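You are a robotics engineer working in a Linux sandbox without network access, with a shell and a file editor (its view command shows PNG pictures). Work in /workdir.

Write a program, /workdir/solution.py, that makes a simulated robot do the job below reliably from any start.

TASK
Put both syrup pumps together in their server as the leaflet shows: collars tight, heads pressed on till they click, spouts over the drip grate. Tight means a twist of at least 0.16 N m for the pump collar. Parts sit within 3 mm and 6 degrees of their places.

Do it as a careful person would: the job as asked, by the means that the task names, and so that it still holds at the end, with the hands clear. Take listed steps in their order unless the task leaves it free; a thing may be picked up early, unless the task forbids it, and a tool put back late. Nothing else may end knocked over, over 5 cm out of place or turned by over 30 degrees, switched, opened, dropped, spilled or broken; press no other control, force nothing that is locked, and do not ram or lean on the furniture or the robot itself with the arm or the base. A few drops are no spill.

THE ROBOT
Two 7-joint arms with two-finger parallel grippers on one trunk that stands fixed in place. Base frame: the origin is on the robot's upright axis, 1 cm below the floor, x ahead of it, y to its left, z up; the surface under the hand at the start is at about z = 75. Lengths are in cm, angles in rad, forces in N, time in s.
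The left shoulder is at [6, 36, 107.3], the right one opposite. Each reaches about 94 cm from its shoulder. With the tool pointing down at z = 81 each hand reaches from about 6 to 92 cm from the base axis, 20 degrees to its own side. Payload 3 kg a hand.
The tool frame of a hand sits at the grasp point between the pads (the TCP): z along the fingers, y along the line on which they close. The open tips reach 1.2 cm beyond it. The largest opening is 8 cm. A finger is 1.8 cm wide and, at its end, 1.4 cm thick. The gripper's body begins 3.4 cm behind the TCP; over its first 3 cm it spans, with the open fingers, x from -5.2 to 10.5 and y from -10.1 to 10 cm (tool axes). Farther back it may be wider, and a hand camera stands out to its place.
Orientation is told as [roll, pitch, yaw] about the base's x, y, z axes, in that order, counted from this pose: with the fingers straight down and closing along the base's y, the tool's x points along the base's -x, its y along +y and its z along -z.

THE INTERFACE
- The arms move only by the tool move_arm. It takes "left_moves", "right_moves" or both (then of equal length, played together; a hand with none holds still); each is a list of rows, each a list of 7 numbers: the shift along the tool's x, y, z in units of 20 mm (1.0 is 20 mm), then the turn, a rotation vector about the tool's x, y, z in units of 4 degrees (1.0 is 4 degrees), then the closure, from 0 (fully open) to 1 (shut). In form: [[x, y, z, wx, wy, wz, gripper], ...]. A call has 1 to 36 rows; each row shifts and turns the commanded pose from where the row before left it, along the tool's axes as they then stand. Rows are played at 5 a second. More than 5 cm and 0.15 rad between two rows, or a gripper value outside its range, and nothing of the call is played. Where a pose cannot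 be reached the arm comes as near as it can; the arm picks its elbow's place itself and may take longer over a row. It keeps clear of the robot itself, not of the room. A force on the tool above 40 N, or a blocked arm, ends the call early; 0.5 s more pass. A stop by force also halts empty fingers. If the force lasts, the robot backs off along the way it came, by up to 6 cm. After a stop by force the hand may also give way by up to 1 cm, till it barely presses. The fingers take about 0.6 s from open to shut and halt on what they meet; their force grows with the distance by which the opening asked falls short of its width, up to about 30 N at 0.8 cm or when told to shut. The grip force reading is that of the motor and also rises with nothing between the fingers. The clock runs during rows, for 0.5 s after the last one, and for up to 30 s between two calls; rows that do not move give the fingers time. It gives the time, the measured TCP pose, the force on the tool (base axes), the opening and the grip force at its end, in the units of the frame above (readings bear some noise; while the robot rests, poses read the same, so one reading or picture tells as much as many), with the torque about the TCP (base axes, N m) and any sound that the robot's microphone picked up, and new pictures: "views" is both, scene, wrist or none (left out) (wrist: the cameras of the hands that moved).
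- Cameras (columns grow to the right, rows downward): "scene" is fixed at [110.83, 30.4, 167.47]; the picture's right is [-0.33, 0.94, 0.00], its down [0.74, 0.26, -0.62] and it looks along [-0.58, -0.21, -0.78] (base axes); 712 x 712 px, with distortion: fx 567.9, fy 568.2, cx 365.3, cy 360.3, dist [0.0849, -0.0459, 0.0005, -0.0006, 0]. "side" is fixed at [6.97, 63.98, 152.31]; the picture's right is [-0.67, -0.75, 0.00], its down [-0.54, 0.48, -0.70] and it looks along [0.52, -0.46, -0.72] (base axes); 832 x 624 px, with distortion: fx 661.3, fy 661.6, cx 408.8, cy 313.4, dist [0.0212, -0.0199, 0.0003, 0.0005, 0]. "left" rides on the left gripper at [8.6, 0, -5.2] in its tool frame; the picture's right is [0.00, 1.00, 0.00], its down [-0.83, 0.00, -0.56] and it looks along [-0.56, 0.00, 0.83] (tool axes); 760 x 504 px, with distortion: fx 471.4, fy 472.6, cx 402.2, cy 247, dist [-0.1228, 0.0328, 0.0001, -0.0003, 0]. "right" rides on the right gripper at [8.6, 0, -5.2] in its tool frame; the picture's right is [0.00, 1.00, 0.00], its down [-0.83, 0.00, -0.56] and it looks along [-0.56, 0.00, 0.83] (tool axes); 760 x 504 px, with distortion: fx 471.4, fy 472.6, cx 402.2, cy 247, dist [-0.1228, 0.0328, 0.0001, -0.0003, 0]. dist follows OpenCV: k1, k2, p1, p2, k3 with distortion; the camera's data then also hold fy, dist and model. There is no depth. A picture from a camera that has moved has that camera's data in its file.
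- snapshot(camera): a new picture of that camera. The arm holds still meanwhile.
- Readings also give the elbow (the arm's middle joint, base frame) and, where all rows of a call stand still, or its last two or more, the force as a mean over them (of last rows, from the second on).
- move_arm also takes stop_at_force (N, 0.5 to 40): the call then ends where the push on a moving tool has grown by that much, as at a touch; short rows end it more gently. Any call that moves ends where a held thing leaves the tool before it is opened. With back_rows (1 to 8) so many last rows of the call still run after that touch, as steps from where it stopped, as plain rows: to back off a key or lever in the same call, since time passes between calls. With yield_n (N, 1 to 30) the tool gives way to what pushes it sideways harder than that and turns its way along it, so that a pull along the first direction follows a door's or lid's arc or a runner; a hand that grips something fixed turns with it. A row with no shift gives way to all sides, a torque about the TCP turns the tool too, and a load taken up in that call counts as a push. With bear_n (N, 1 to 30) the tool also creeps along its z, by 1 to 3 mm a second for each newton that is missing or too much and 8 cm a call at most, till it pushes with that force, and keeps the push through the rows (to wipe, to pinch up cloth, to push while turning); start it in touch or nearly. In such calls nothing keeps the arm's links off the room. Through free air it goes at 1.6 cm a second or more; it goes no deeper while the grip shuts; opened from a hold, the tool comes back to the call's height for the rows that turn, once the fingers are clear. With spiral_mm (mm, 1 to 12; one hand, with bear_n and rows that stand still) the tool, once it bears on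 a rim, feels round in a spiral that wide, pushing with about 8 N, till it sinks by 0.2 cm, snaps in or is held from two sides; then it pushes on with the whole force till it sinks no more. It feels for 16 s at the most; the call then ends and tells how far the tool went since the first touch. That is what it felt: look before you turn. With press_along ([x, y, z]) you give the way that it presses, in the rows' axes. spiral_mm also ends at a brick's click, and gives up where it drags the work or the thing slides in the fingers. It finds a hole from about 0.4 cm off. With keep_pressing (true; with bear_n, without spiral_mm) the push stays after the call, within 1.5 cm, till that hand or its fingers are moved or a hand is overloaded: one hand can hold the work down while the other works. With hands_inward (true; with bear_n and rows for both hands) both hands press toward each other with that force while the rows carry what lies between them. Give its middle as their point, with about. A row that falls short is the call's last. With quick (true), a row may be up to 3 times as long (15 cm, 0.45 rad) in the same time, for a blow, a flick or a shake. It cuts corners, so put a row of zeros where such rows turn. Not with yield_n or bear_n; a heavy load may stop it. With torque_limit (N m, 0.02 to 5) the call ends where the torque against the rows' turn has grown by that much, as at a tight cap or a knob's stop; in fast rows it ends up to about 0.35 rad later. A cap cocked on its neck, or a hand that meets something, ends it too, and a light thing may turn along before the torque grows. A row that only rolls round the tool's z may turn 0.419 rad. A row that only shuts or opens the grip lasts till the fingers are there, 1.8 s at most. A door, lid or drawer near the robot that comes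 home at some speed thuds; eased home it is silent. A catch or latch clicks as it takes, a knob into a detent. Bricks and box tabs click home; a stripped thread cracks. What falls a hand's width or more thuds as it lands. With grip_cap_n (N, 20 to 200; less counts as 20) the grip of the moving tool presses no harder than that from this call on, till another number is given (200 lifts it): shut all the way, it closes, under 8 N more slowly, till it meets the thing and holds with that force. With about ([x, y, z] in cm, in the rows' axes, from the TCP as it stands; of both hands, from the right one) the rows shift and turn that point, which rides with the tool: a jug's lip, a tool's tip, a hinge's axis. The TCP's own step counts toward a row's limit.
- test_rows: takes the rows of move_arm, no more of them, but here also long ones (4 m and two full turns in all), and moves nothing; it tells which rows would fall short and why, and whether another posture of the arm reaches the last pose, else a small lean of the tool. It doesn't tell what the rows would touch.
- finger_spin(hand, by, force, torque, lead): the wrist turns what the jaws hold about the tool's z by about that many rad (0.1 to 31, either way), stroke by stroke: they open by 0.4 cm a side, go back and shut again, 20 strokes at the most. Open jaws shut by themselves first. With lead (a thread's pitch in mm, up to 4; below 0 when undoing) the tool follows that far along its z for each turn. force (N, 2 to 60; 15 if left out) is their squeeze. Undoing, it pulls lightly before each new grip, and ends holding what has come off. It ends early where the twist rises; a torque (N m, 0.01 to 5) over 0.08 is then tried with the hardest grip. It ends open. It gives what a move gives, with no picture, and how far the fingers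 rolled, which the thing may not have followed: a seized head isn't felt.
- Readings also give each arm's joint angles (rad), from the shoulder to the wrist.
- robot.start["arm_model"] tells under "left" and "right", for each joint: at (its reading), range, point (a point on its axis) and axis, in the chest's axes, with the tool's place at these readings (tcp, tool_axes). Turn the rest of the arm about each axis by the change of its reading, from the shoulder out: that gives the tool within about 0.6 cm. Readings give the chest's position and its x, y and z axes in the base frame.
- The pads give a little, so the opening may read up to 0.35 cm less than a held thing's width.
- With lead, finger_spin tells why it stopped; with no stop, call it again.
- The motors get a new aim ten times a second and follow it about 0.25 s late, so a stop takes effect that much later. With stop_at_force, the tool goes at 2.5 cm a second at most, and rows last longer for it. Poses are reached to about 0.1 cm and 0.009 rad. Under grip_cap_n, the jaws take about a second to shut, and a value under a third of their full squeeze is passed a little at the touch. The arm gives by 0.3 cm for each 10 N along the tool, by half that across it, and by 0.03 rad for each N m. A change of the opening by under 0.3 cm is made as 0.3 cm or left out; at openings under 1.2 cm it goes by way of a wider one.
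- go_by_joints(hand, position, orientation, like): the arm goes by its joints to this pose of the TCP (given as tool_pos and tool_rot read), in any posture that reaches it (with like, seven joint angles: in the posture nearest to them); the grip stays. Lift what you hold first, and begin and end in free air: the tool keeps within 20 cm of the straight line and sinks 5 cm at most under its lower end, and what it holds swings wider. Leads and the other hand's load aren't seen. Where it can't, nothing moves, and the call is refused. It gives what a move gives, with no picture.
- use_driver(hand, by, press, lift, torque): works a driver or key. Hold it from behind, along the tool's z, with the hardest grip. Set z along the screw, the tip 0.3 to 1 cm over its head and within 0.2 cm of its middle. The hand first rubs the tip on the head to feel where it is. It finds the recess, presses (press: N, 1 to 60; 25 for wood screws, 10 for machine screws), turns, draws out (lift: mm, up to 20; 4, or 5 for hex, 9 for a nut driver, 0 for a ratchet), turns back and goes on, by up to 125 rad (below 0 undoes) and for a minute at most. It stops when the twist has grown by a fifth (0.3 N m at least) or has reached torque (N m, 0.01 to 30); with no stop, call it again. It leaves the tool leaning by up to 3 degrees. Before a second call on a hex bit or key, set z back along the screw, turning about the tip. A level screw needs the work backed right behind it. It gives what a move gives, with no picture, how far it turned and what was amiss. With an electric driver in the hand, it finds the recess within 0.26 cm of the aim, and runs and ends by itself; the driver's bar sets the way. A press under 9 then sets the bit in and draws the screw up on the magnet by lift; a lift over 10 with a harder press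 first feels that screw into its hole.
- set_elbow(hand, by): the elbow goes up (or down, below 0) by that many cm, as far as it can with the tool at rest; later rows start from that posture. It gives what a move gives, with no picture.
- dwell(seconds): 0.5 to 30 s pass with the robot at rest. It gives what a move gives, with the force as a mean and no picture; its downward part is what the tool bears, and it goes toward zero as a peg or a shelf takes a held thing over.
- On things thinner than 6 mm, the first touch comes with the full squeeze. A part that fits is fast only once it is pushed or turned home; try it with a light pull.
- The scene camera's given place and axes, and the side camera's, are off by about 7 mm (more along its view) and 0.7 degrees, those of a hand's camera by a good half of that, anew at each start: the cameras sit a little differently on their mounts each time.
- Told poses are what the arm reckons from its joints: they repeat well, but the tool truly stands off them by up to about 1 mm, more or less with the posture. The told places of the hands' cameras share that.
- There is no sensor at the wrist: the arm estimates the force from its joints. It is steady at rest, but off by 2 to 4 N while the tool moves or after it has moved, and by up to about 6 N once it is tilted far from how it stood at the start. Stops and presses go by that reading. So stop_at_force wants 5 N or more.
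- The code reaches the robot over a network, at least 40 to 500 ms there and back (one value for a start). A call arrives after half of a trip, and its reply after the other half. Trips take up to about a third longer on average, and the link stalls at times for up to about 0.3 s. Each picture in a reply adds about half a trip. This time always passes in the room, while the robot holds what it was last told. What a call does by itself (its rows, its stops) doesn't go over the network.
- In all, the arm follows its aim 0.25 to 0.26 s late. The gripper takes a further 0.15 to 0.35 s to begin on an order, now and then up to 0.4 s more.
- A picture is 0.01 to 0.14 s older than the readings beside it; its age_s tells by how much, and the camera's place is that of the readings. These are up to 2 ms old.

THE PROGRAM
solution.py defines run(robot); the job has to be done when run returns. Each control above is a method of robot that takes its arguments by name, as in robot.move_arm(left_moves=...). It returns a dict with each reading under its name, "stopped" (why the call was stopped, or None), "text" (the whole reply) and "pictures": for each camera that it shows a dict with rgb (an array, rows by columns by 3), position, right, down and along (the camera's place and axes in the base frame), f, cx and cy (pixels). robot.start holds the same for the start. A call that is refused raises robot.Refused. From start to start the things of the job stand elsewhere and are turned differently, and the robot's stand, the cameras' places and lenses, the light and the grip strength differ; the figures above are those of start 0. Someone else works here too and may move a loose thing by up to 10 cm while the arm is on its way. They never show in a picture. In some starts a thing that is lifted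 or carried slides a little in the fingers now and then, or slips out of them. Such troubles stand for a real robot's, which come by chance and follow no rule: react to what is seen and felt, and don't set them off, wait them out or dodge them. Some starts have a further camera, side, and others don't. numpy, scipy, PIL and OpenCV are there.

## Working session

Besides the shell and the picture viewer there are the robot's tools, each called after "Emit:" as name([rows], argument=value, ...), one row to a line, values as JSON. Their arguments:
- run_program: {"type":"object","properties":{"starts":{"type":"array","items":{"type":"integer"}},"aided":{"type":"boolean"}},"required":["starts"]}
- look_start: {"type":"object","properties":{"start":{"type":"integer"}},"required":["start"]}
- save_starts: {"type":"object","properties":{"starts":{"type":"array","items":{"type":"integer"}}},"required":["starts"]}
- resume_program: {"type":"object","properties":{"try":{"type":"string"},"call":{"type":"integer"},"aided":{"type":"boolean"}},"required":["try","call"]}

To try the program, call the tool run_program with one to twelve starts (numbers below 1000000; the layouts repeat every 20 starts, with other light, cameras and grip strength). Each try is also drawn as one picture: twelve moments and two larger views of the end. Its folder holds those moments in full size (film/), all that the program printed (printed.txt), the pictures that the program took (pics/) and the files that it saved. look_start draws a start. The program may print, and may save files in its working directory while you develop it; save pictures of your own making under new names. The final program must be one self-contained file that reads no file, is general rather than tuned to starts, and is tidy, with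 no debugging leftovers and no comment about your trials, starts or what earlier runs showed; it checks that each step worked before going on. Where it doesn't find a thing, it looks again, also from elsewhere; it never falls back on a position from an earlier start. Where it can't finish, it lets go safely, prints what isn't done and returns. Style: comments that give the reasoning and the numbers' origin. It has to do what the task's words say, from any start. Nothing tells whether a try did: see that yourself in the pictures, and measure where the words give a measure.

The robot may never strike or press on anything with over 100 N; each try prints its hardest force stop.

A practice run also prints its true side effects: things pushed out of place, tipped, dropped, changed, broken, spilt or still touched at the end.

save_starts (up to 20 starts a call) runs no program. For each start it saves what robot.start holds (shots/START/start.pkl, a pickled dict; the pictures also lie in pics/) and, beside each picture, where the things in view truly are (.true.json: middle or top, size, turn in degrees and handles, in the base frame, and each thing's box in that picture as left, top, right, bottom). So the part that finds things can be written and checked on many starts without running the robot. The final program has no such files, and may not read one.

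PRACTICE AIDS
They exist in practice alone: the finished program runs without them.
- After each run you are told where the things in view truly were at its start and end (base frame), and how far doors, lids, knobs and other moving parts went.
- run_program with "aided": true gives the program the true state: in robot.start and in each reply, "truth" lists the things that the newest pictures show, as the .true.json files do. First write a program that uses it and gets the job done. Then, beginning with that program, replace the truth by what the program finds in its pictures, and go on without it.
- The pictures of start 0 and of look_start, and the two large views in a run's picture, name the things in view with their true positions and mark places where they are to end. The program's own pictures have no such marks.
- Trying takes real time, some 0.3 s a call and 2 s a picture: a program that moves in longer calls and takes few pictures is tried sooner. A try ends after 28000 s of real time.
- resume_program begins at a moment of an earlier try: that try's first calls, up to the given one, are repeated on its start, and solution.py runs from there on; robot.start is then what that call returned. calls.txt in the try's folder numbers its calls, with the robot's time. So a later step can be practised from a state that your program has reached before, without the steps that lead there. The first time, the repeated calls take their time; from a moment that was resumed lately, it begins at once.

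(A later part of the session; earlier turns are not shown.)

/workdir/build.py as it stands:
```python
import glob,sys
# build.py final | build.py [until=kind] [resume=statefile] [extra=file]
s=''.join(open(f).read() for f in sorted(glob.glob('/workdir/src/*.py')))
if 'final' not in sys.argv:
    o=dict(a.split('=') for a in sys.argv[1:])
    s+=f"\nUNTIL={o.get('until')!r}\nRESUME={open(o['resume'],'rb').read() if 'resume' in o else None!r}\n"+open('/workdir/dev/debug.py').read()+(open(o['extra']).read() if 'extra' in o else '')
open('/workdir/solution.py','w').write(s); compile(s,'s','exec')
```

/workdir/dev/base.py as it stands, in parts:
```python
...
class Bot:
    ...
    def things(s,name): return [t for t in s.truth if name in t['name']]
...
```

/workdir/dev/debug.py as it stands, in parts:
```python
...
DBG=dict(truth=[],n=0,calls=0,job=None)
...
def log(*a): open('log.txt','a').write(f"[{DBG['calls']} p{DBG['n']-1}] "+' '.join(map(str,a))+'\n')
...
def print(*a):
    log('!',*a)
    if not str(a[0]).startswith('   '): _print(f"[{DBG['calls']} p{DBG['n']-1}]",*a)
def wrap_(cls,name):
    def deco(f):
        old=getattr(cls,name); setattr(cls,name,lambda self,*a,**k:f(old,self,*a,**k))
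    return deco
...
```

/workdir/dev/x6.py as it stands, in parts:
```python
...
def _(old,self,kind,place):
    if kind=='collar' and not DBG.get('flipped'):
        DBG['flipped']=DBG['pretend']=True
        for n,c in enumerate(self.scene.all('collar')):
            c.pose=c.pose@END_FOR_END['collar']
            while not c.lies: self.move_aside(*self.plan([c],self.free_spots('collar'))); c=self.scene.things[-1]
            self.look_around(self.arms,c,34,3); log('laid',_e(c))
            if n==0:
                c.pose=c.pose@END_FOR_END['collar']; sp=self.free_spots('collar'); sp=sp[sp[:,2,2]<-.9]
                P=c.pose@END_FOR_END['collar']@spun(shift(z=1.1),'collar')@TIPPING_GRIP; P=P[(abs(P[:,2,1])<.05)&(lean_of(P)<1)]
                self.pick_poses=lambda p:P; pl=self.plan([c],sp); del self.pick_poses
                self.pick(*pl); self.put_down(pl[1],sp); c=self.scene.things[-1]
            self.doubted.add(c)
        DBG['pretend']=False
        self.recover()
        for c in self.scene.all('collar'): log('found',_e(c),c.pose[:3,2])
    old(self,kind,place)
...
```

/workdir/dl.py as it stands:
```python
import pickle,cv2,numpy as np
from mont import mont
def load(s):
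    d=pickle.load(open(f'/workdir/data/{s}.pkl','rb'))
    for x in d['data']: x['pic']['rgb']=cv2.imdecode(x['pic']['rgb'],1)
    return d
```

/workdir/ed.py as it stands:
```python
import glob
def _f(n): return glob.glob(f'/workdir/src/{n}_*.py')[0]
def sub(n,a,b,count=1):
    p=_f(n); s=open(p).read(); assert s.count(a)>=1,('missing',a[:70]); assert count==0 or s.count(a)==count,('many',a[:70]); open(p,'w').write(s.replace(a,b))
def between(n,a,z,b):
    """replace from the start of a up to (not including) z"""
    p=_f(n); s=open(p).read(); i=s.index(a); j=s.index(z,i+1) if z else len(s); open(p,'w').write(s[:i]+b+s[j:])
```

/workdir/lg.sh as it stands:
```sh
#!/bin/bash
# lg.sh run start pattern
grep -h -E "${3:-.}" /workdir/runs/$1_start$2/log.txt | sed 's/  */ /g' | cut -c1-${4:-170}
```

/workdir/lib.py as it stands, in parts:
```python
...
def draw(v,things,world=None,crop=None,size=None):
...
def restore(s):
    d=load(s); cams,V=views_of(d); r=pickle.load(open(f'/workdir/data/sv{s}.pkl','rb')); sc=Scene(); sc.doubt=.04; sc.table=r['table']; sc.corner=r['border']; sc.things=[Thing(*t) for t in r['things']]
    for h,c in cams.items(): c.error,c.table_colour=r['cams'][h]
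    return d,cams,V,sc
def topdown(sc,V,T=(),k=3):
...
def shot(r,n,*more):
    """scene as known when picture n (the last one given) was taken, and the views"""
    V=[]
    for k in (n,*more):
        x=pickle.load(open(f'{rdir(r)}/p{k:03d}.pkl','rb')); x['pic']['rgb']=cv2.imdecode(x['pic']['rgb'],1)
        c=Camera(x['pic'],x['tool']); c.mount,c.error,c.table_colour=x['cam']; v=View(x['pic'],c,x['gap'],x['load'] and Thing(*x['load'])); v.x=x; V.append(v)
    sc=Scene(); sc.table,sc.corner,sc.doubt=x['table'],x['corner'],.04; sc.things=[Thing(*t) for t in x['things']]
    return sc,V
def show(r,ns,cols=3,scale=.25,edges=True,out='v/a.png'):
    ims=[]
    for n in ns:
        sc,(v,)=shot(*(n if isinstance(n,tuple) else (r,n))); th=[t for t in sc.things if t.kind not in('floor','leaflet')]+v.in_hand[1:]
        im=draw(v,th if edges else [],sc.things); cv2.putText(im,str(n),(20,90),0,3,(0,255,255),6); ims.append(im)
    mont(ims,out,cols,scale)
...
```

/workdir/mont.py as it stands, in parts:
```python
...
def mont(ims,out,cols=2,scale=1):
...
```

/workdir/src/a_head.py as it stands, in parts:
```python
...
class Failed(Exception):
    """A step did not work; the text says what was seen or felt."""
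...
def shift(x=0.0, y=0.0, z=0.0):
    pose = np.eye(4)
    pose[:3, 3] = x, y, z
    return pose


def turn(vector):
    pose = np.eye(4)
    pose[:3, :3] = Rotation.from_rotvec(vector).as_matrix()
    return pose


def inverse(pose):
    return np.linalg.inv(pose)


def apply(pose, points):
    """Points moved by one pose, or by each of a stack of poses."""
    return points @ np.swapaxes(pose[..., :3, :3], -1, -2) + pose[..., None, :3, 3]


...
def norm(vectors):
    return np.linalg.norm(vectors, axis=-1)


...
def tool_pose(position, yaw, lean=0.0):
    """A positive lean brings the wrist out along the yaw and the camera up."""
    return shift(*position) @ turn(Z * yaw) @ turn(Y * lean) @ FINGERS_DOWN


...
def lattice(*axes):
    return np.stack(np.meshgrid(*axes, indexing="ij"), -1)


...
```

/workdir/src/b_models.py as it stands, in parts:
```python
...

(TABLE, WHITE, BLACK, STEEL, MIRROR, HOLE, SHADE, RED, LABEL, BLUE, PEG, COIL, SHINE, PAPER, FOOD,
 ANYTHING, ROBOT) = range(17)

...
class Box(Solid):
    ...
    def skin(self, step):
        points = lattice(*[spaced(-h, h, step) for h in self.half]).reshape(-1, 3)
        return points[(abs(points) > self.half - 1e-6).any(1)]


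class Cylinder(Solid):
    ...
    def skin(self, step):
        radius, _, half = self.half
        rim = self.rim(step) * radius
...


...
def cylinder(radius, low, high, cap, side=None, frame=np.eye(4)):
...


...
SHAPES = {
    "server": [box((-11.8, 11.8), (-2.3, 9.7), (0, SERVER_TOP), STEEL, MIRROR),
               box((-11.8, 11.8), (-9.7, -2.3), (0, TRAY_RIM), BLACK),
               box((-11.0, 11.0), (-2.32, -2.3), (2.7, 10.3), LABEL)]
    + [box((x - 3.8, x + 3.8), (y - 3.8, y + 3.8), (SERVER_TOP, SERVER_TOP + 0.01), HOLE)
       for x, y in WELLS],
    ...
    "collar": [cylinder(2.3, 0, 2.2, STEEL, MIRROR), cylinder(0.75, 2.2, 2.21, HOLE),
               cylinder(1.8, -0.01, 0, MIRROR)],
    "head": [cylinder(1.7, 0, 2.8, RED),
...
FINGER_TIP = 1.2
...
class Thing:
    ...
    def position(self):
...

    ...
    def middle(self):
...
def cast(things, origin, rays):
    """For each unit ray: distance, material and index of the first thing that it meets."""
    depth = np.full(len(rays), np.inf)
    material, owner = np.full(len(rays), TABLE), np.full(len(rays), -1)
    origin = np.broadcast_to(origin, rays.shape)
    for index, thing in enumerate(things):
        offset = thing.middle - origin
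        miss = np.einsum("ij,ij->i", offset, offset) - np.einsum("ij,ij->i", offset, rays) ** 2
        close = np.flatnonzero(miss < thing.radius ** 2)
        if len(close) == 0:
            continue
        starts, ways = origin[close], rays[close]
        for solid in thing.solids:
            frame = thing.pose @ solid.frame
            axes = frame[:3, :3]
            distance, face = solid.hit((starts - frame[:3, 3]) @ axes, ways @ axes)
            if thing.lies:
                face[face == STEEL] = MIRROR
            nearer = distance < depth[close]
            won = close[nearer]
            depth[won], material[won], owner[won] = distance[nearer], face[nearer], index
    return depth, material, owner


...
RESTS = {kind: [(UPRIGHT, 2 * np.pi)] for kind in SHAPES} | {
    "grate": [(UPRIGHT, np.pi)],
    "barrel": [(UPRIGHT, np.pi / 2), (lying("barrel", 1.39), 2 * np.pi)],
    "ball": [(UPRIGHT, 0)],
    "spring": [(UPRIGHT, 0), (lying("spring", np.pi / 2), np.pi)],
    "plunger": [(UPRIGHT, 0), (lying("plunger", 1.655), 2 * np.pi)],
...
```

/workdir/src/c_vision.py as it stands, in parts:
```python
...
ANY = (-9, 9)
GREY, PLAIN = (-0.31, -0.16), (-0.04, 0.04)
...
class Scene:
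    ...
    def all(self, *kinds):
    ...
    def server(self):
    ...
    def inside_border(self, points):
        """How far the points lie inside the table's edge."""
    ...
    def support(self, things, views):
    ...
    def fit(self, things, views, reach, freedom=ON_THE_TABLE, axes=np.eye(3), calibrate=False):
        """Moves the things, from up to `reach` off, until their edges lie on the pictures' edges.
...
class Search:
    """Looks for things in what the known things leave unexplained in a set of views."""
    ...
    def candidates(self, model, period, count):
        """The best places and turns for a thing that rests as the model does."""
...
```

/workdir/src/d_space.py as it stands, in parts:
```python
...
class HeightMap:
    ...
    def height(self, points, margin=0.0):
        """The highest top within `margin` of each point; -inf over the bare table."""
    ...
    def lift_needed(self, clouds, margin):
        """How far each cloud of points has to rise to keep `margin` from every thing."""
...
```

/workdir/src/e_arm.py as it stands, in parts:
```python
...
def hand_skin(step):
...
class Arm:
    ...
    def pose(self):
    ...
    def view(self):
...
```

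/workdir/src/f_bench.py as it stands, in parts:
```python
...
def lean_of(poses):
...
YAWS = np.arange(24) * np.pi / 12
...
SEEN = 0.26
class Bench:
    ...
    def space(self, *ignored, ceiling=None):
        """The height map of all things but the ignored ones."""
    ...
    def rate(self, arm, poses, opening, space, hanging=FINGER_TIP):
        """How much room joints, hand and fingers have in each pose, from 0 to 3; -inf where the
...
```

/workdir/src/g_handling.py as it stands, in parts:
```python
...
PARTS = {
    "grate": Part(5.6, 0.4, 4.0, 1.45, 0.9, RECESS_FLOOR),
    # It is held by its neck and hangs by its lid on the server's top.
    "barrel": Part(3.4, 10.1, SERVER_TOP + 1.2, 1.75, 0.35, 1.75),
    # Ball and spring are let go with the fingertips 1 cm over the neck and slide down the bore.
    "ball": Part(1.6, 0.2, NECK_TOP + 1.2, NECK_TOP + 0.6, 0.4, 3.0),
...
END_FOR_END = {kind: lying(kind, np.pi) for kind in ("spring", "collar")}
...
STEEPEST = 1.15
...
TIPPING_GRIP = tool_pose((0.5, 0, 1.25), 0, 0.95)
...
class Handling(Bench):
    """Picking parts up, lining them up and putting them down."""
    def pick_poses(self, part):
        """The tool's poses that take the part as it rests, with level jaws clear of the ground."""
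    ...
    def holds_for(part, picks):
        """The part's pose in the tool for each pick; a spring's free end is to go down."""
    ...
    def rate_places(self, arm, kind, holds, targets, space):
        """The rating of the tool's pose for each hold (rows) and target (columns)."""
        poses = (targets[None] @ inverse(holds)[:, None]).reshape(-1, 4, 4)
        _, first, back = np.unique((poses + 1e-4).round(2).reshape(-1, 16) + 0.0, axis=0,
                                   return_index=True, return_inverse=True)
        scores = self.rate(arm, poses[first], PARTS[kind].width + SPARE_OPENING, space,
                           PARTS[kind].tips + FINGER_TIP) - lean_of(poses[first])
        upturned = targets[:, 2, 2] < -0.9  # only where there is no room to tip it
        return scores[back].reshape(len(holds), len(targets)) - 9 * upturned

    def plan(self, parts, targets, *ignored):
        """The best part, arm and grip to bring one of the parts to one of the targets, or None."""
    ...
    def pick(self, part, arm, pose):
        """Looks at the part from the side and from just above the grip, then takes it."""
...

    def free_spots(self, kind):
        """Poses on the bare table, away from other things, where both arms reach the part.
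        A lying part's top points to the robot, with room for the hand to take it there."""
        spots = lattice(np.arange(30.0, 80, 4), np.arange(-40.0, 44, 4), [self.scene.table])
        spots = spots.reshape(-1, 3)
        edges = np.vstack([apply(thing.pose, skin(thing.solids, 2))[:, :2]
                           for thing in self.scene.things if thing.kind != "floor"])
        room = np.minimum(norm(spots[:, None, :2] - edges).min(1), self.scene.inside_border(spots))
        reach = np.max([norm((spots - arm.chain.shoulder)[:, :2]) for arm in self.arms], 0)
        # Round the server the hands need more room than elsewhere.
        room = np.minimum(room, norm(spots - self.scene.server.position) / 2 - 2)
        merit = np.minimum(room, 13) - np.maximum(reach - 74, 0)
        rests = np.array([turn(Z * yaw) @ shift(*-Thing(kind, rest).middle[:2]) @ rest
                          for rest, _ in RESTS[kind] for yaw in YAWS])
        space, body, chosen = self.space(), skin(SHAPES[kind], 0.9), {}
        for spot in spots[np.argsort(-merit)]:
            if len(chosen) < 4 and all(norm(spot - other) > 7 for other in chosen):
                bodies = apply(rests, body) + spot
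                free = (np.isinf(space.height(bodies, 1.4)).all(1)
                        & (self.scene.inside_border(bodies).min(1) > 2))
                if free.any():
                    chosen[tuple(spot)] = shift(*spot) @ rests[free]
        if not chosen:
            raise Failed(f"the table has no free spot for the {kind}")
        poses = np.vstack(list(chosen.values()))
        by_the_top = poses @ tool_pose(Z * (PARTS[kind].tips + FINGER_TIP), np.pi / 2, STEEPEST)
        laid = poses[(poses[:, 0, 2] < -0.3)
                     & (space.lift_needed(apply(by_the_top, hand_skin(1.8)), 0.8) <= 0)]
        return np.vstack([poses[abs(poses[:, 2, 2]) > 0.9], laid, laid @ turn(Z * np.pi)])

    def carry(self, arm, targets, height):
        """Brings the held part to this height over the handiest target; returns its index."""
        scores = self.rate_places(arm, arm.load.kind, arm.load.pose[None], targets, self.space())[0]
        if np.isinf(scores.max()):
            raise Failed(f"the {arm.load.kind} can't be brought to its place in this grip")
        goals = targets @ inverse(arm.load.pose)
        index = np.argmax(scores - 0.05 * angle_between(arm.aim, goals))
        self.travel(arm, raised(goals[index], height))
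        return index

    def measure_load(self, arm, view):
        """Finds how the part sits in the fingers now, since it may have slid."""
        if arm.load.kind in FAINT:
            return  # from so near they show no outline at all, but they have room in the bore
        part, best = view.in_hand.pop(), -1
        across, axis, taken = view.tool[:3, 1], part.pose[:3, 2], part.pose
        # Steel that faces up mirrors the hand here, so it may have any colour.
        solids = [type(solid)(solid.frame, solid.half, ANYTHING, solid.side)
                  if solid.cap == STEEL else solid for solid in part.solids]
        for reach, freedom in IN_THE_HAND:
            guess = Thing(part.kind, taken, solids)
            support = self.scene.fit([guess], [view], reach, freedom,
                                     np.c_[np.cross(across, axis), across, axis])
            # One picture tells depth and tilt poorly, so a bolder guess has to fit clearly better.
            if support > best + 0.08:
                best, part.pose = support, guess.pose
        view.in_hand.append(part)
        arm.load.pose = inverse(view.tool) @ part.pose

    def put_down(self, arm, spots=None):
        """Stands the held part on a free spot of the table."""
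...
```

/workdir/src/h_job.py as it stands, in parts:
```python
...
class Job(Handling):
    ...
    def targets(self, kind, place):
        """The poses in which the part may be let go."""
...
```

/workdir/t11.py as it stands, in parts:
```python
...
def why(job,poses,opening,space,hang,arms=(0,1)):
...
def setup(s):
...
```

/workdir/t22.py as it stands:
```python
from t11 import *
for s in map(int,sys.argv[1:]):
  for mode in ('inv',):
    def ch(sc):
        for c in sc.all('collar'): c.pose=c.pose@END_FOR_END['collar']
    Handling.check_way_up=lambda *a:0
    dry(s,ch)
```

```bash
cd /workdir && cat > t23.py <<'E'
from t11 import *
job,sc=setup(5); r=pickle.load(open('runs/025_start5/state454.pkl','rb')); sc.things=[Thing(*t) for t in r['things']]; sc.table=r['table']
sp=job.free_spots('collar'); print(np.unique(sp[sp[:,2,2]>.5][:,:2,3].round(),axis=0),(abs(sp[:,2,2])<.5).sum())
for c in sc.all('collar')[:1]:
    c.pose=c.pose@END_FOR_END['collar']; P=job.pick_poses(c); why(job,P[-24:],5.9,job.space(c),1.6)
    h=job.holds_for(c,P[-1:])[0]
    T=sp[abs(sp[:,2,2])<.5]@inverse(h); why(job,T[lean_of(T)<1],5.9,job.space(c),1.6)
d,cams,V,_=restore(5); cv2.imwrite('v/a.png',topdown(sc,V,k=4))
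E
python3 t23.py 2>&1 | cut -c1-160 | head -40
```

```text
[[ 42.  12.]
 [ 46. -24.]
 [ 46. -16.]
 [ 50.  16.]] 50
left 
 slack 9999997655xxxxx456789999 
 above 9999986543xxxx2234578999 
 hand  999998442xxxx0044xx99999 
 fore  9999999999999x9999999999 
 tips  999999889999988899999999
right 
 slack xxxxxxxxxxxxx021xxx0xxxx 
 above xxxxxxxxxxxxx441xxx4xxxx 
 hand  999998442xxxx0044xx99999 
 fore  29xxxxx99x99x944x999499x 
 tips  999999889999988899999999
left 
 slack 231467886xxxxx36764567876 
 above 12x368998xxxxx36983578876 
 hand  xxxxxxxxx0xx0x00xxxxxxxxx 
 fore  9999899999999999999999999 
 tips  9889999989999999999999998
right 
 slack 6888754326777654327898775 
 above 9989764316788653209999866 
 hand  xxxxxxxxx0xx0x00xxxxxxxxx 
 fore  9499999999999999999999999 
 tips  9889999989999999999999998
```

View /workdir/v/a.png

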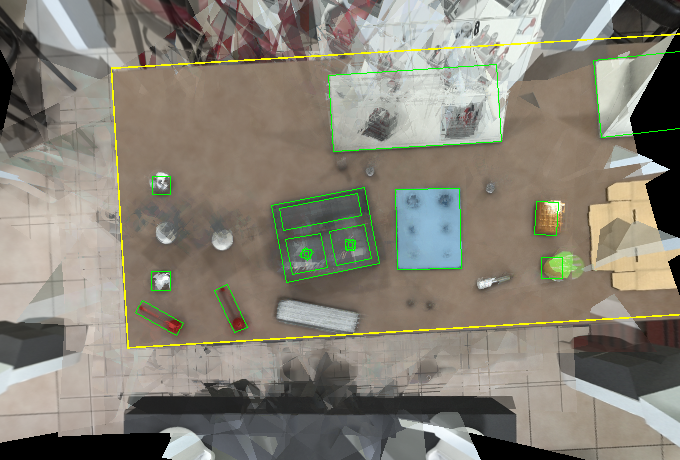

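```bash
cd /workdir && cat > e.py <<'E'
from ed import *
between('g','    def free_spots(self, kind):','    def carry(','''    def overreach(self, points):
        """For each arm, how far the points lie beyond what it reaches with ease."""
        return np.maximum([norm((points - arm.chain.shoulder)[:, :2]) - 74 for arm in self.arms], 0)

    def free_spots(self, kind):
        """Poses on the bare table, away from other things: at four spots that both arms reach,
        and at the roomiest that either does. A lying part's top points to the robot, with room
        for the hand to take it there."""
        spots = lattice(np.arange(30.0, 80, 4), np.arange(-40.0, 44, 4), [self.scene.table])
        spots = spots.reshape(-1, 3)
        edges = np.vstack([apply(thing.pose, skin(thing.solids, 2))[:, :2]
                           for thing in self.scene.things if thing.kind != "floor"])
        room = np.minimum(norm(spots[:, None, :2] - edges).min(1), self.scene.inside_border(spots))
        # Round the server the hands need more room than elsewhere.
        room = np.minimum(room, norm(spots - self.scene.server.position) / 2 - 2)
        rests = np.array([turn(Z * yaw) @ shift(*-Thing(kind, rest).middle[:2]) @ rest
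                          for rest, _ in RESTS[kind] for yaw in YAWS])
        space, body, chosen = self.space(), skin(SHAPES[kind], 0.9), {}
        for count, merit in ((4, np.minimum(room, 13) - self.overreach(spots).max(0)),
                             (5, room - self.overreach(spots).min(0))):
            for spot in spots[np.argsort(-merit)]:
                if len(chosen) < count and all(norm(spot - other) > 7 for other in chosen):
                    bodies = apply(rests, body) + spot
                    free = (np.isinf(space.height(bodies, 1.4)).all(1)
                            & (self.scene.inside_border(bodies).min(1) > 2))
                    if free.any():
                        chosen[tuple(spot)] = shift(*spot) @ rests[free]
        if not chosen:
            raise Failed(f"the table has no free spot for the {kind}")
        poses = np.vstack(list(chosen.values()))
        by_the_top = poses @ tool_pose(Z * (PARTS[kind].tips + FINGER_TIP), np.pi / 2, STEEPEST)
        laid = poses[(poses[:, 0, 2] < -0.3)
                     & (space.lift_needed(apply(by_the_top, hand_skin(1.8)), 0.8) <= 0)]
        return np.vstack([poses[abs(poses[:, 2, 2]) > 0.9], laid, laid @ turn(Z * np.pi)])

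''')
sub('g','''        upturned = targets[:, 2, 2] < -0.9  # only where there is no room to tip it
        return scores[back].reshape(len(holds), len(targets)) - 9 * upturned
''','''        # A part is left out of one arm's reach, or upturned, only where nothing else will do.
        drawback = 3 * (self.overreach(targets[:, :3, 3]).max(0) > 8) + 9 * (targets[:, 2, 2] < -0.9)
        return scores[back].reshape(len(holds), len(targets)) - drawback
''')
E
python3 e.py; (python3 t22.py 17 15 > o1.txt 2>&1 & python3 t22.py 5 2 > o2.txt 2>&1; wait); cat o1.txt o2.txt | cut -c1-260 | uniq
python3 build.py until=head resume=runs/025_start7/state337.pkl extra=dev/x6.py
```

```text
plunger: the plunger was put down to be taken anew
collar: the collar was put down to be taken anew
Both pumps are put together.
17 graL0.4 barL0.0 barL0.0 balL0.0 balL0.0 sprL0.0 sprR0.4 pluR0.0 pluL0.4 pluR0.9 colR1.0 colR0.4 [l15] colR1.0 colR0.4 [l15] heaR0.0 heaL0.2 393 calls 42 s
collar: the collar was put down to be taken anew
Both pumps are put together.
15 graR0.4 barL0.0 barL0.0 balL0.0 balR0.4 sprR0.4 pluL0.0 sprR0.8 pluR0.0 pluL0.0 colL1.0 colL0.8 [l14] colR0.9 colR0.4 [l17] heaR0.0 heaL0.2 406 calls 48 s
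plunger: the plunger was put down to be taken anew
collar: the collar was put down to be taken anew
Both pumps are put together.
5 graR0.4 barL0.0 barL0.0 balL0.0 balL0.0 sprR0.0 sprR0.2 pluR0.2 pluR0.0 pluR0.9 colL0.9 colL0.4 [r15] colL0.9 colL0.8 [r17] heaR0.0 heaR0.2 387 calls 39 s
grate: the grate was put down to be taken anew
collar: the collar was put down to be taken anew
Both pumps are put together.
2 graR0.2 graL0.2 barL0.0 barL0.0 balL0.0 balR0.0 sprL0.0 sprL0.6 pluR0.0 pluR0.0 colL0.9 colR0.8 [l18] colL1.0 colR0.8 [l14] heaR0.2 heaL0.4 407 calls 38 s
```

Emit:
resume_program(try="025_start7", call=337, aided=true)

```text
start 7: the program crashed; ended at 612 s after 33 calls; force stops 0; side effects: none; picture: runs/028_start7/film.png
truly, at the start (base frame, cm): syrup server middle [54.1, 4.2, 79.7], turned -92.0 degrees; drip grate middle [35.4, 0.0, 75.0], turned -96.0 degrees; pump barrel middle [69.9, 23.5, 79.9], turned 108.0 degrees; valve ball middle [50.7, -35.2, 74.9], turned 172.0 degrees; pump spring middle [44.2, -11.5, 76.3], turned -167.0 degrees; pump plunger middle [58.4, -24.7, 79.3], turned 88.0 degrees; pump barrel middle [72.8, 38.2, 79.9], turned 152.0 degrees; valve ball middle [52.3, -39.1, 74.9], turned -140.0 degrees; pump spring middle [63.6, -36.2, 75.2], turned -158.0 degrees; pump plunger middle [35.1, -30.9, 78.5], turned -130.0 degrees; pump collar middle [72.1, -0.9, 75.2], turned -170.0 degrees; pump head middle [46.5, 32.3, 75.4], turned 157.0 degrees; pump collar middle [56.8, 23.9, 75.2], turned -17.0 degrees; pump head middle [36.4, 33.6, 75.4], turned 14.0 degrees; drying board middle [54.3, -24.3, 75.1], turned -97.0 degrees; syrup pump leaflet middle [85.7, -25.5, 87.3], turned -93.0 degrees
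truly, at the end (base frame, cm): syrup server middle [54.1, 4.2, 79.7], turned -92.0 degrees; drip grate middle [48.2, 4.4, 75.9], turned -92.0 degrees; pump barrel middle [57.9, 9.7, 81.7], turned 88.0 degrees; pump plunger middle [58.0, 9.7, 88.2], turned 117.0 degrees; pump barrel middle [57.6, -1.6, 81.7], turned 178.0 degrees; pump plunger middle [57.6, -1.6, 88.2], turned -133.0 degrees; pump collar middle [72.1, -0.9, 75.2], turned -170.0 degrees; pump head middle [46.5, 32.3, 75.4], turned 157.0 degrees; pump collar middle [35.7, 20.5, 76.4], turned 91.0 degrees; pump head middle [36.4, 33.6, 75.4], turned 14.0 degrees; breakfast box right front ear middle [37.2, -72.4, 74.2], turned to -0.0 degrees (shut 90.0, open 0.0); breakfast box right side middle [36.8, -84.1, 74.2], turned to 0.0 degrees (shut 90.0, open 0.0); applesauce cup middle [41.9, -54.9, 75.8], turned -92.0 degrees
truly, parts that move: breakfast box right front ear turns from 90 (shut) to 0 (open) degrees: -0 at the start, -0 to -0 on the way, -0 at the end; breakfast box right side turns from 90 (shut) to 0 (open) degrees: 0 at the start, 0 to 0 on the way, 0 at the end
Traceback (most recent call last):
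  File "solution.py", line 1969, in run
    job.complete(*steps[0])
    ~~~~~~~~~~~~^^^^^^^^^^^
  File "solution.py", line 2006, in <lambda>
    old=getattr(cls,name); setattr(cls,name,lambda self,*a,**k:f(old,self,*a,**k))
                                                               ~^^^^^^^^^^^^^^^^^
  File "solution.py", line 2052, in _
    old(self,kind,place)
    ~~~^^^^^^^^^^^^^^^^^
  File "solution.py", line 1950, in complete
    self.insert(kind, place)
    ~~~~~~~~~~~^^^^^^^^^^^^^
  File "solution.py", line 2006, in <lambda>
    old=getattr(cls,name); setattr(cls,name,lambda self,*a,**k:f(old,self,*a,**k))
                                                               ~^^^^^^^^^^^^^^^^^
  File "solution.py", line 2080, in _
    self.pick(*pl); self.put_down(pl[1],sp); c=self.scene.things[-1]
    ~~~~~~~~~^^^^^
TypeError: <run_path>.wrap_.<locals>.deco.<locals>.<lambda>() argument after * must be an iterable, not NoneType
```

```bash
cd /workdir && python3 - <<'E'
s=open('/workdir/dev/x6.py').read()
s=s.replace("c.pose=c.pose@END_FOR_END['collar']; sp=self.free_spots('collar'); sp=sp[sp[:,2,2]<-.9]","""c.pose=c.pose@END_FOR_END['collar']; sp=self.free_spots('collar'); sp=sp[abs(sp[:,2,2])<.5]
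                G=END_FOR_END['collar']@shift(z=1.1)@turn(Z*np.pi/2)@TIPPING_GRIP; sp=sp[lean_of(sp@G)<1]; sc=np.max([self.rate(a,sp@G,5.9,self.space(c)) for a in self.arms],0); sp=sp[sc>sc.max()-.3]; sp=np.vstack([sp,sp@turn(Z*np.pi)])
                pl=self.plan([c],sp); self.pick(*pl); self.put_down(pl[1],sp); c=self.scene.things[-1]
                sp=self.free_spots('collar'); sp=sp[sp[:,2,2]<-.9]""")
open('/workdir/dev/x6.py','w').write(s)
E
python3 build.py until=head resume=runs/025_start7/state337.pkl extra=dev/x6.py; ./lg.sh 028 7 | grep -v ===== | head -20
```

```text
[2 p1] table 73.94836024562566
[2 p1] pick collar left [56.85 23.95 76.16] lean 1.0 
[11 p3] wayup 0.54 0.81 [ 0.01 0.05 -0.14] a0.0 t0/180 pretend
[13 p3] . l stop7 z 2.38 off [0.02 0.02 0.02] F [ 2.4 -2.1 -0.4] gap 5.86 
[14 p3] . l grip200 z 2.38 off [0.02 0.03 0.02] F [ 2.3 -2. -0.4] gap 4.53 
[14 p3] picked collar [-0.14 0.03 0.05] a0.0 t0/180 37.2
[14 p3] put_down collar
[19 p4] load collar None [-0.07 -0.01 0.07] a0.0 t90/90 -> [ 1.88 0.15 -1.41] a0.0 t90/90
[21 p4] . l stop7 z 2.96 off [0.02 0.03 0.38] F [ 2. -0.8 0.3] gap 4.53 STOP 9 /9 
[22 p4] . l stop7 z 2.96 off [0.02 0.03 0.38] F [ 1.8 -0.8 0.3] gap 4.53 STOP 2 /2 
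[33 p7] laid [ 2.3 -0.5 -0.15] a0.0 t90/90
```

```bash
cd /workdir && cat > t20.py <<'E'
from lib import *
ims=[]
sc,(v,)=shot('028_7',4); t=v.in_hand[-1]; t.pose=t.pose@END_FOR_END['collar']; v.in_hand.pop(); ims+=[draw(v,[],None,t,330),draw(v,[t],[t],t,330)]
for n in (5,6,7):
    sc,(v,)=shot('028_7',n); t=sc.things[-1]; T=min([x for x in v.x['truth'] if 'collar' in x['name']],key=lambda x:norm(x['centre']-t.middle)); print(T)
    t.pose=shift(*T['centre']-t.middle)@t.pose@END_FOR_END['collar']; print(sc.support([t],[v]))
    ims+=[draw(v,[],None,t,330),draw(v,[t],[t],t,330)]
mont(ims,'v/a.png',4,1)
E
python3 t20.py | cut -c1-250
```

```text
{'name': 'pump collar', 'centre': [35.7, 20.5, 76.4], 'size': [4.6, 4.6, 2.2], 'yaw': 91.0, 'tilt': 90, 'foot_top_z': [73.4, 79.3]}
0.5811191606744107
{'name': 'pump collar', 'centre': [35.7, 20.5, 76.4], 'size': [4.6, 4.6, 2.2], 'yaw': 91.0, 'tilt': 90, 'foot_top_z': [73.4, 79.3]}
0.51683873271378
{'name': 'pump collar', 'centre': [35.7, 20.5, 76.4], 'size': [4.6, 4.6, 2.2], 'yaw': 91.0, 'tilt': 90, 'foot_top_z': [73.4, 79.3]}
0.6393065531763209
```

View /workdir/v/a.png

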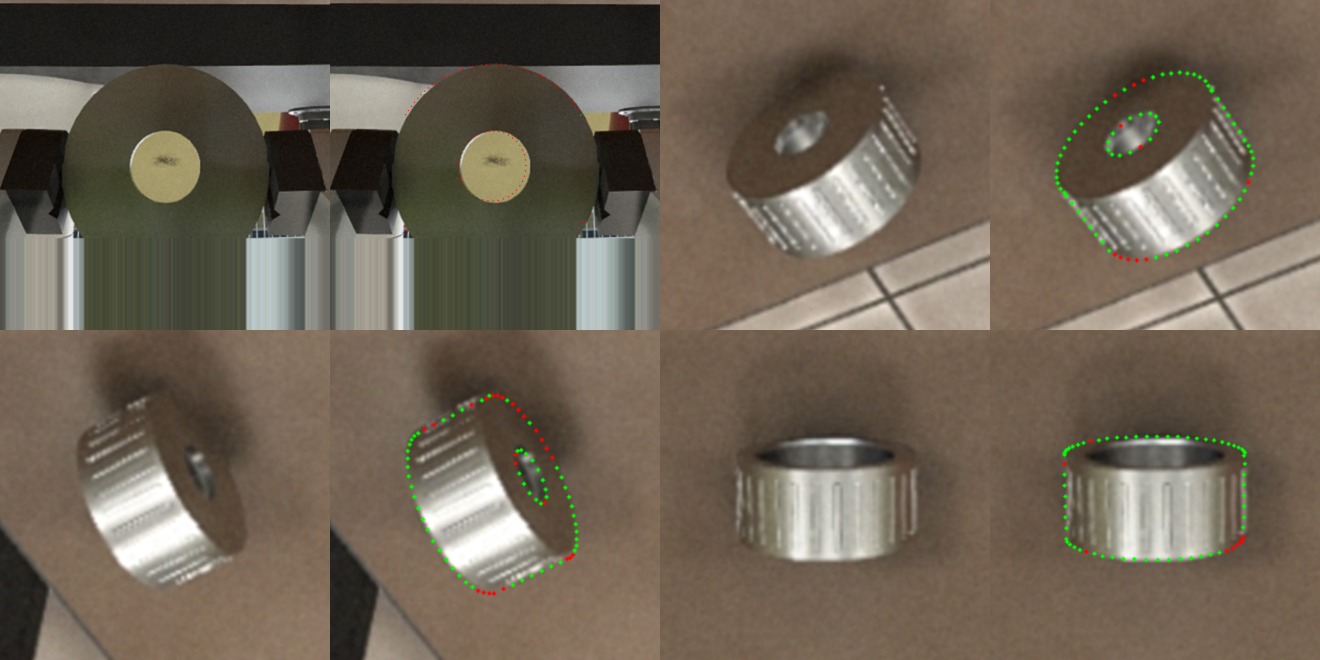

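```bash
cd /workdir && cat > e.py <<'E'
from ed import *
sub('b','''            if thing.lies:
                face[face == STEEL] = MIRROR
''','''            if solid.cap == STEEL and thing.lies:  # then it is the side that faces up
                face = np.where(face == STEEL, solid.side, STEEL)
''')
sub('b','cylinder(1.8, -0.01, 0, MIRROR)]','cylinder(1.8, -0.01, 0, HOLLOW)]')
sub('b','''(TABLE, WHITE, BLACK, STEEL, MIRROR, HOLE, SHADE, RED, LABEL, BLUE, PEG, COIL, SHINE, PAPER, FOOD,
 ANYTHING, ROBOT) = range(17)''','''(TABLE, WHITE, BLACK, STEEL, MIRROR, HOLE, HOLLOW, SHADE, RED, LABEL, BLUE, PEG, COIL, SHINE, PAPER,
 FOOD, ANYTHING, ROBOT) = range(18)''')
sub('c','''    SHADE:''','''    HOLLOW: (ANY, (-0.35, -0.1), PLAIN, ANY),
    SHADE:''')
E
python3 e.py; python3 t21.py | cut -c1-200 | tail -6; cat > t24.py <<'E'
from lib import *
import re
sc,V=shot('028_7',5,6,7); c=sc.things.pop(); S=Search(sc,V,c.position[:2],(16,16)); print(-c.pose[:3,2])
for rest,per in RESTS['collar']:
    print([(round(float(s),2),round(float(sc.fit([t],V,.8)),2),t.middle,t.pose[:2,2]) for s,t in S.candidates(Thing('collar',rest),per,5)])
R={}
for f in sorted(glob.glob('runs/025*/log.txt')):
    r=f[5:8]+'_'+f.split('start')[1].split('/')[0]
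    for m in re.finditer(r'p(\d+)\] load (grate|barrel|plunger|collar|head)',open(f).read()):
        sc,(v,)=shot(r,int(m[1])); h=Handling.__new__(Handling); h.scene=sc; o=[]; f0=sc.fit; sc.fit=lambda *a:(o.append(f0(*a)),o[-1])[1]
        class A: load=Thing(*v.x['load'])
        h.measure_load(A,v); R.setdefault(m[2],[]).append(o[0])
for k,v in R.items(): print(k,np.percentile(v,[0,10,50,100]))
E
python3 t24.py | cut -c1-420
```

```text
025_8 0.79/0.58 0.81/0.56 0.72/0.52 0.74/0.52 0.72/0.56 0.72/0.50 0.76/0.58 0.72/0.50
025_9
026_4 0.77/0.57 0.75/0.52 0.81/0.58 0.77/0.56 0.72/0.76 0.64/0.73
[(0.55, 0.72, array([45.61, 35.48, 75.64]))]
[(0.34, 0.2, array([45.9 , 35.83, 76.84])), (0.33, 0.25, array([45.46, 35.64, 76.84])), (0.32, 0.26, array([45.38, 35.51, 76.84]))]
[(0.62, 0.78, array([45.61, 35.49, 75.65]))]
[ 1. -0. -0.]
[(0.16, 0.16, array([35.21, 20.66, 75.05]), array([0., 0.]))]
[(0.41, 0.53, array([35.71, 20.54, 76.25]), array([ 1.  , -0.01])), (0.38, 0.41, array([35.7 , 20.53, 76.25]), array([-1.,  0.]))]
[(0.21, 0.18, array([34.9 , 20.98, 75.06]), array([ 0., -0.]))]
grate [0.68 0.71 0.77 0.84]
barrel [0.65 0.78 0.83 0.92]
plunger [0.55 0.68 0.76 0.86]
collar [0.63 0.72 0.81 0.9 ]
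head [0.5  0.62 0.8  0.9 ]
```

```bash
cd /workdir && cat > e.py <<'E'
from ed import *
sub('g','part, best = view.in_hand.pop(), -1','part, best = view.in_hand.pop(), SEEN')
E
python3 e.py; python3 build.py until=head resume=runs/025_start7/state337.pkl extra=dev/x6.py
```

```text
(no output)
```

Emit:
resume_program(try="025_start7", call=337, aided=true)

```text
start 7: the program ran to its end; ended at 762 s after 119 calls; force stops 0; side effects: none; picture: runs/029_start7/film.png
truly, at the start (base frame, cm): syrup server middle [54.1, 4.2, 79.7], turned -92.0 degrees; drip grate middle [35.4, 0.0, 75.0], turned -96.0 degrees; pump barrel middle [69.9, 23.5, 79.9], turned 108.0 degrees; valve ball middle [50.7, -35.2, 74.9], turned 172.0 degrees; pump spring middle [44.2, -11.5, 76.3], turned -167.0 degrees; pump plunger middle [58.4, -24.7, 79.3], turned 88.0 degrees; pump barrel middle [72.8, 38.2, 79.9], turned 152.0 degrees; valve ball middle [52.3, -39.1, 74.9], turned -140.0 degrees; pump spring middle [63.6, -36.2, 75.2], turned -158.0 degrees; pump plunger middle [35.1, -30.9, 78.5], turned -130.0 degrees; pump collar middle [72.1, -0.9, 75.2], turned -170.0 degrees; pump head middle [46.5, 32.3, 75.4], turned 157.0 degrees; pump collar middle [56.8, 23.9, 75.2], turned -17.0 degrees; pump head middle [36.4, 33.6, 75.4], turned 14.0 degrees; drying board middle [54.3, -24.3, 75.1], turned -97.0 degrees; syrup pump leaflet middle [85.7, -25.5, 87.3], turned -93.0 degrees
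truly, at the end (base frame, cm): syrup server middle [54.1, 4.2, 79.7], turned -92.0 degrees; drip grate middle [48.2, 4.4, 75.9], turned -92.0 degrees; pump barrel middle [57.9, 9.7, 81.7], turned 88.0 degrees; pump plunger middle [58.0, 9.7, 88.2], turned 117.0 degrees; pump barrel middle [57.6, -1.5, 81.7], turned 178.0 degrees; pump plunger middle [57.5, -1.5, 88.2], turned -133.0 degrees; pump collar middle [57.9, 9.7, 87.7], turned -172.0 degrees; pump head middle [46.5, 32.3, 75.4], turned 157.0 degrees; pump collar middle [57.6, -1.5, 87.7], turned 107.0 degrees; pump head middle [36.4, 33.6, 75.4], turned 14.0 degrees; breakfast box right front ear middle [37.2, -72.4, 74.2], turned to -0.0 degrees (shut 90.0, open 0.0); breakfast box right side middle [36.8, -84.1, 74.2], turned to 0.0 degrees (shut 90.0, open 0.0); applesauce cup middle [41.9, -54.9, 75.8], turned -92.0 degrees
truly, parts that move: breakfast box right front ear turns from 90 (shut) to 0 (open) degrees: -0 at the start, -0 to -0 on the way, -0 at the end; breakfast box right side turns from 90 (shut) to 0 (open) degrees: 0 at the start, 0 to 0 on the way, 0 at the end; breakfast box inner wall turns from 90 (shut) to 0 (open) degrees: 0 at the start, 0 to 0 on the way, 0 at the end; breakfast box wall top turns from 90 (shut) to 0 (open) degrees: -0 at the start, -0 to -0 on the way, -0 at the end; breakfast box front wall turns from 90 (shut) to 0 (open) degrees: -0 at the start, -0 to -0 on the way, -0 at the end; breakfast box left front ear turns from 90 (shut) to 0 (open) degrees: -0 at the start, -0 to -0 on the way, -0 at the end
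[41 p8] collar: the collar is not seen where it was
[115 p23] Stopped: until. Not done: head, head.
```

```bash
cd /workdir && ./lg.sh 029 7 | grep -v ===== | grep -v ' \. ' | head -50; python3 -c "
from lib import *
show('029_7',[4,8,13,14,15,16],3,.19)"
```

```text
[2 p1] table 73.94836024562566
[2 p1] pick collar left [56.85 23.95 76.16] lean 1.0 
[11 p3] wayup 0.55 0.84 [ 0.02 0.05 -0.14] a0.0 t0/180 pretend
[14 p3] picked collar [-0.14 0.02 0.04] a0.0 t0/180 36.3
[14 p3] put_down collar
[19 p4] load collar None [-0.06 0.02 0.12] a0.0 t90/90 -> [ 2.19 0.17 -1.46] a0.0 t90/90
[33 p7] laid [ 2.7 -0.5 -0.15] a0.0 t90/90
[33 p7] pick collar right [36.89 20. 76.25] lean 0.2 lies
[41 p8] ! collar: the collar is not seen where it was
[50 p11] pick collar left [72.11 -0.91 73.95] lean 0.0 
[62 p13] wayup 0.68 0.53 [-0.1 -0.08 -0.15] a0.0 t0/0 pretend
[65 p13] picked collar [-0.1 0.08 0.15] a0.0 t0/0 37.3
[70 p14] server [-0.09 0.06 0.15] a0.1 t0/0 [-0.03 0.05 0.15] a-0.3 t0/0 0.87
[70 p14] load collar None [-0.04 0.05 0.18] a0.0 t1/0 -> [-0.04 0.1 0.02] a0.0 t1/0
[73 p15] server [-0.1 0.07 0.15] a0.1 t0/0 [-0.04 0.06 0.15] a-0.3 t0/0 0.87
[73 p15] load collar None [-0.08 0.02 0.07] a0.0 t1/0 -> [-0.08 0.02 0.06] a0.0 t1/0
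[86 p17] server [-0.02 0.05 0.16] a0.2 t0/0 [-0.06 0.01 0.18] a-0.1 t0/0 0.76
[86 p17] inspect collar [0. 0. 0.91] [ 0. 0. -0.] [-0.08 0.06 -0.04] a0.0 t0/0 [12.65 14.85]
[86 p17] pick collar right [34.24 20.41 76.25] lean 0.4 lies
[94 p19] wayup 0.54 0.45 [-0.06 -0.01 -0.15] a0.0 t90/90 pretend
[97 p19] picked collar [0. 0.01 0.16] a0.0 t90/90 37.3
[102 p20] server [-0.12 -0.03 0.1 ] a0.2 t0/0 [-0.09 0.03 0.09] a0.2 t0/0 0.92
[102 p20] load collar None [-0.01 0.02 0.13] a0.0 t0/0 -> [0. 0.01 0.11] a0.0 t0/0
[105 p21] server [-0.12 -0.07 0.1 ] a0.2 t0/0 [-0.09 -0. 0.08] a0.2 t0/0 0.93
[105 p21] load collar None [-0.06 0.01 0.08] a0.0 t0/0 -> [-0.04 0.01 0.06] a0.0 t0/0
[115 p23] server [-0.02 0.05 0.16] a0.2 t0/0 [0.01 0.01 0.12] a0.1 t0/0 0.72
[115 p23] inspect collar [0. 0. 0.92] [ 0. 0. -0.] [-0.02 0.01 -0.03] a0.0 t0/0 [12.65 14.85]
[115 p23] ! Stopped: until. Not done: head, head.
```

View /workdir/v/a.png

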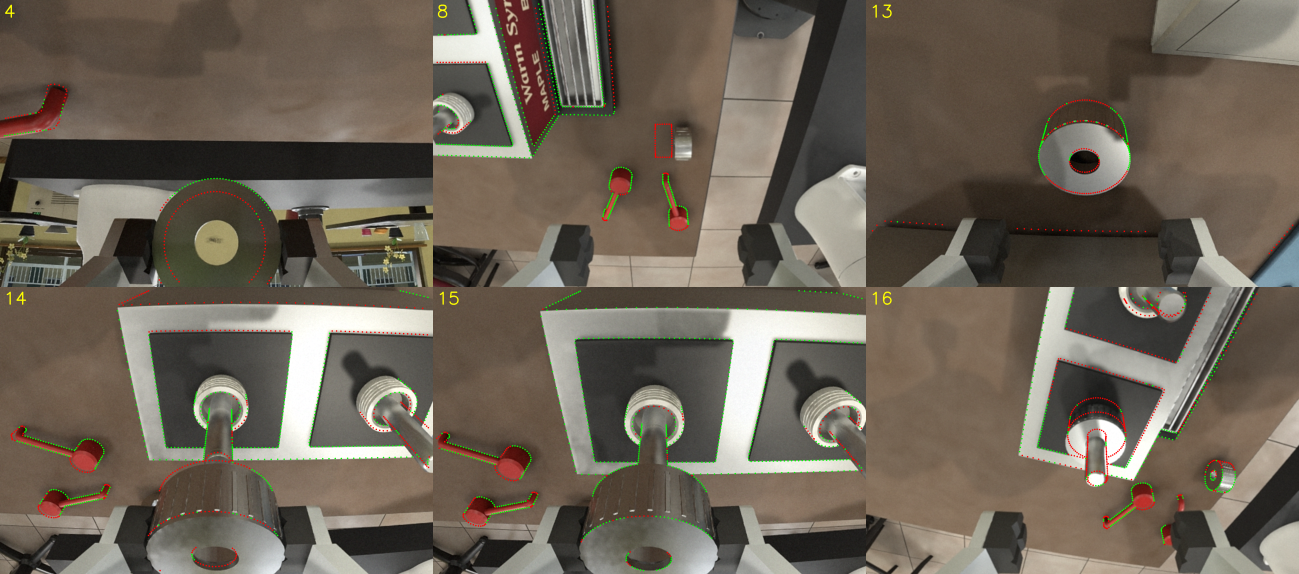

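```bash
cd /workdir && cat > e.py <<'E'
from ed import *
sub('g','''            if support > best + 0.08:
''','''            if support > best + 0.08 and norm(guess.position - taken[:3, 3]) < 2:
''')
E
python3 e.py; cat >> dev/x6.py <<'E'
@wrap_(Handling,'measure_load')
def _(old,self,arm,view):
    if not DBG.get('pretend'): old(self,arm,view)
E
python3 build.py until=head resume=runs/025_start7/state337.pkl extra=dev/x6.py
```

```text
(no output)
```

Emit:
resume_program(try="025_start7", call=337, aided=true)

```text
start 7: the program ran to its end; ended at 1144 s after 345 calls; force stops 0; side effects: none; picture: runs/030_start7/film.png
truly, at the start (base frame, cm): syrup server middle [54.1, 4.2, 79.7], turned -92.0 degrees; drip grate middle [35.4, 0.0, 75.0], turned -96.0 degrees; pump barrel middle [69.9, 23.5, 79.9], turned 108.0 degrees; valve ball middle [50.7, -35.2, 74.9], turned 172.0 degrees; pump spring middle [44.2, -11.5, 76.3], turned -167.0 degrees; pump plunger middle [58.4, -24.7, 79.3], turned 88.0 degrees; pump barrel middle [72.8, 38.2, 79.9], turned 152.0 degrees; valve ball middle [52.3, -39.1, 74.9], turned -140.0 degrees; pump spring middle [63.6, -36.2, 75.2], turned -158.0 degrees; pump plunger middle [35.1, -30.9, 78.5], turned -130.0 degrees; pump collar middle [72.1, -0.9, 75.2], turned -170.0 degrees; pump head middle [46.5, 32.3, 75.4], turned 157.0 degrees; pump collar middle [56.8, 23.9, 75.2], turned -17.0 degrees; pump head middle [36.4, 33.6, 75.4], turned 14.0 degrees; drying board middle [54.3, -24.3, 75.1], turned -97.0 degrees; syrup pump leaflet middle [85.7, -25.5, 87.3], turned -93.0 degrees
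truly, at the end (base frame, cm): syrup server middle [54.1, 4.2, 79.7], turned -92.0 degrees; drip grate middle [48.2, 4.4, 75.9], turned -92.0 degrees; pump barrel middle [58.0, 9.7, 81.7], turned 88.0 degrees; pump plunger middle [58.0, 9.7, 88.2], turned 117.0 degrees; pump barrel middle [57.6, -1.5, 81.7], turned 178.0 degrees; pump plunger middle [57.6, -1.5, 88.2], turned -133.0 degrees; pump collar middle [58.0, 9.7, 87.7], turned 127.0 degrees; pump head middle [46.5, 32.3, 75.4], turned 157.0 degrees; pump collar middle [38.0, -20.0, 76.3], turned 120.0 degrees; pump head middle [36.4, 33.6, 75.4], turned 14.0 degrees; breakfast box right front ear middle [37.2, -72.4, 74.2], turned to -0.0 degrees (shut 90.0, open 0.0); breakfast box right side middle [36.8, -84.1, 74.2], turned to 0.0 degrees (shut 90.0, open 0.0); applesauce cup middle [41.9, -54.9, 75.8], turned -92.0 degrees
truly, parts that move: breakfast box right front ear turns from 90 (shut) to 0 (open) degrees: -0 at the start, -0 to -0 on the way, -0 at the end; breakfast box right side turns from 90 (shut) to 0 (open) degrees: 0 at the start, 0 to 0 on the way, 0 at the end; breakfast box inner wall turns from 90 (shut) to 0 (open) degrees: 0 at the start, 0 to 0 on the way, 0 at the end; breakfast box wall top turns from 90 (shut) to 0 (open) degrees: -0 at the start, -0 to -0 on the way, -0 at the end; breakfast box front wall turns from 90 (shut) to 0 (open) degrees: -0 at the start, -0 to -0 on the way, -0 at the end; breakfast box left front ear turns from 90 (shut) to 0 (open) degrees: -0 at the start, -0 to -0 on the way, -0 at the end
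[201 p37] collar: the collar was put down to be taken anew
[222 p40] collar: the collar was put down to be taken anew
[242 p43] collar: the collar was put down to be taken anew
[263 p46] collar: the collar was put down to be taken anew
[284 p49] collar: the collar was put down to be taken anew
[304 p52] collar: the collar was put down to be taken anew
[309 p53] collar: the collar is not seen where it was
[339 p59] collar: the collar was put down to be taken anew
[339 p59] Stopped: the collar could not be fitted. Not done: collar, head, head.
```

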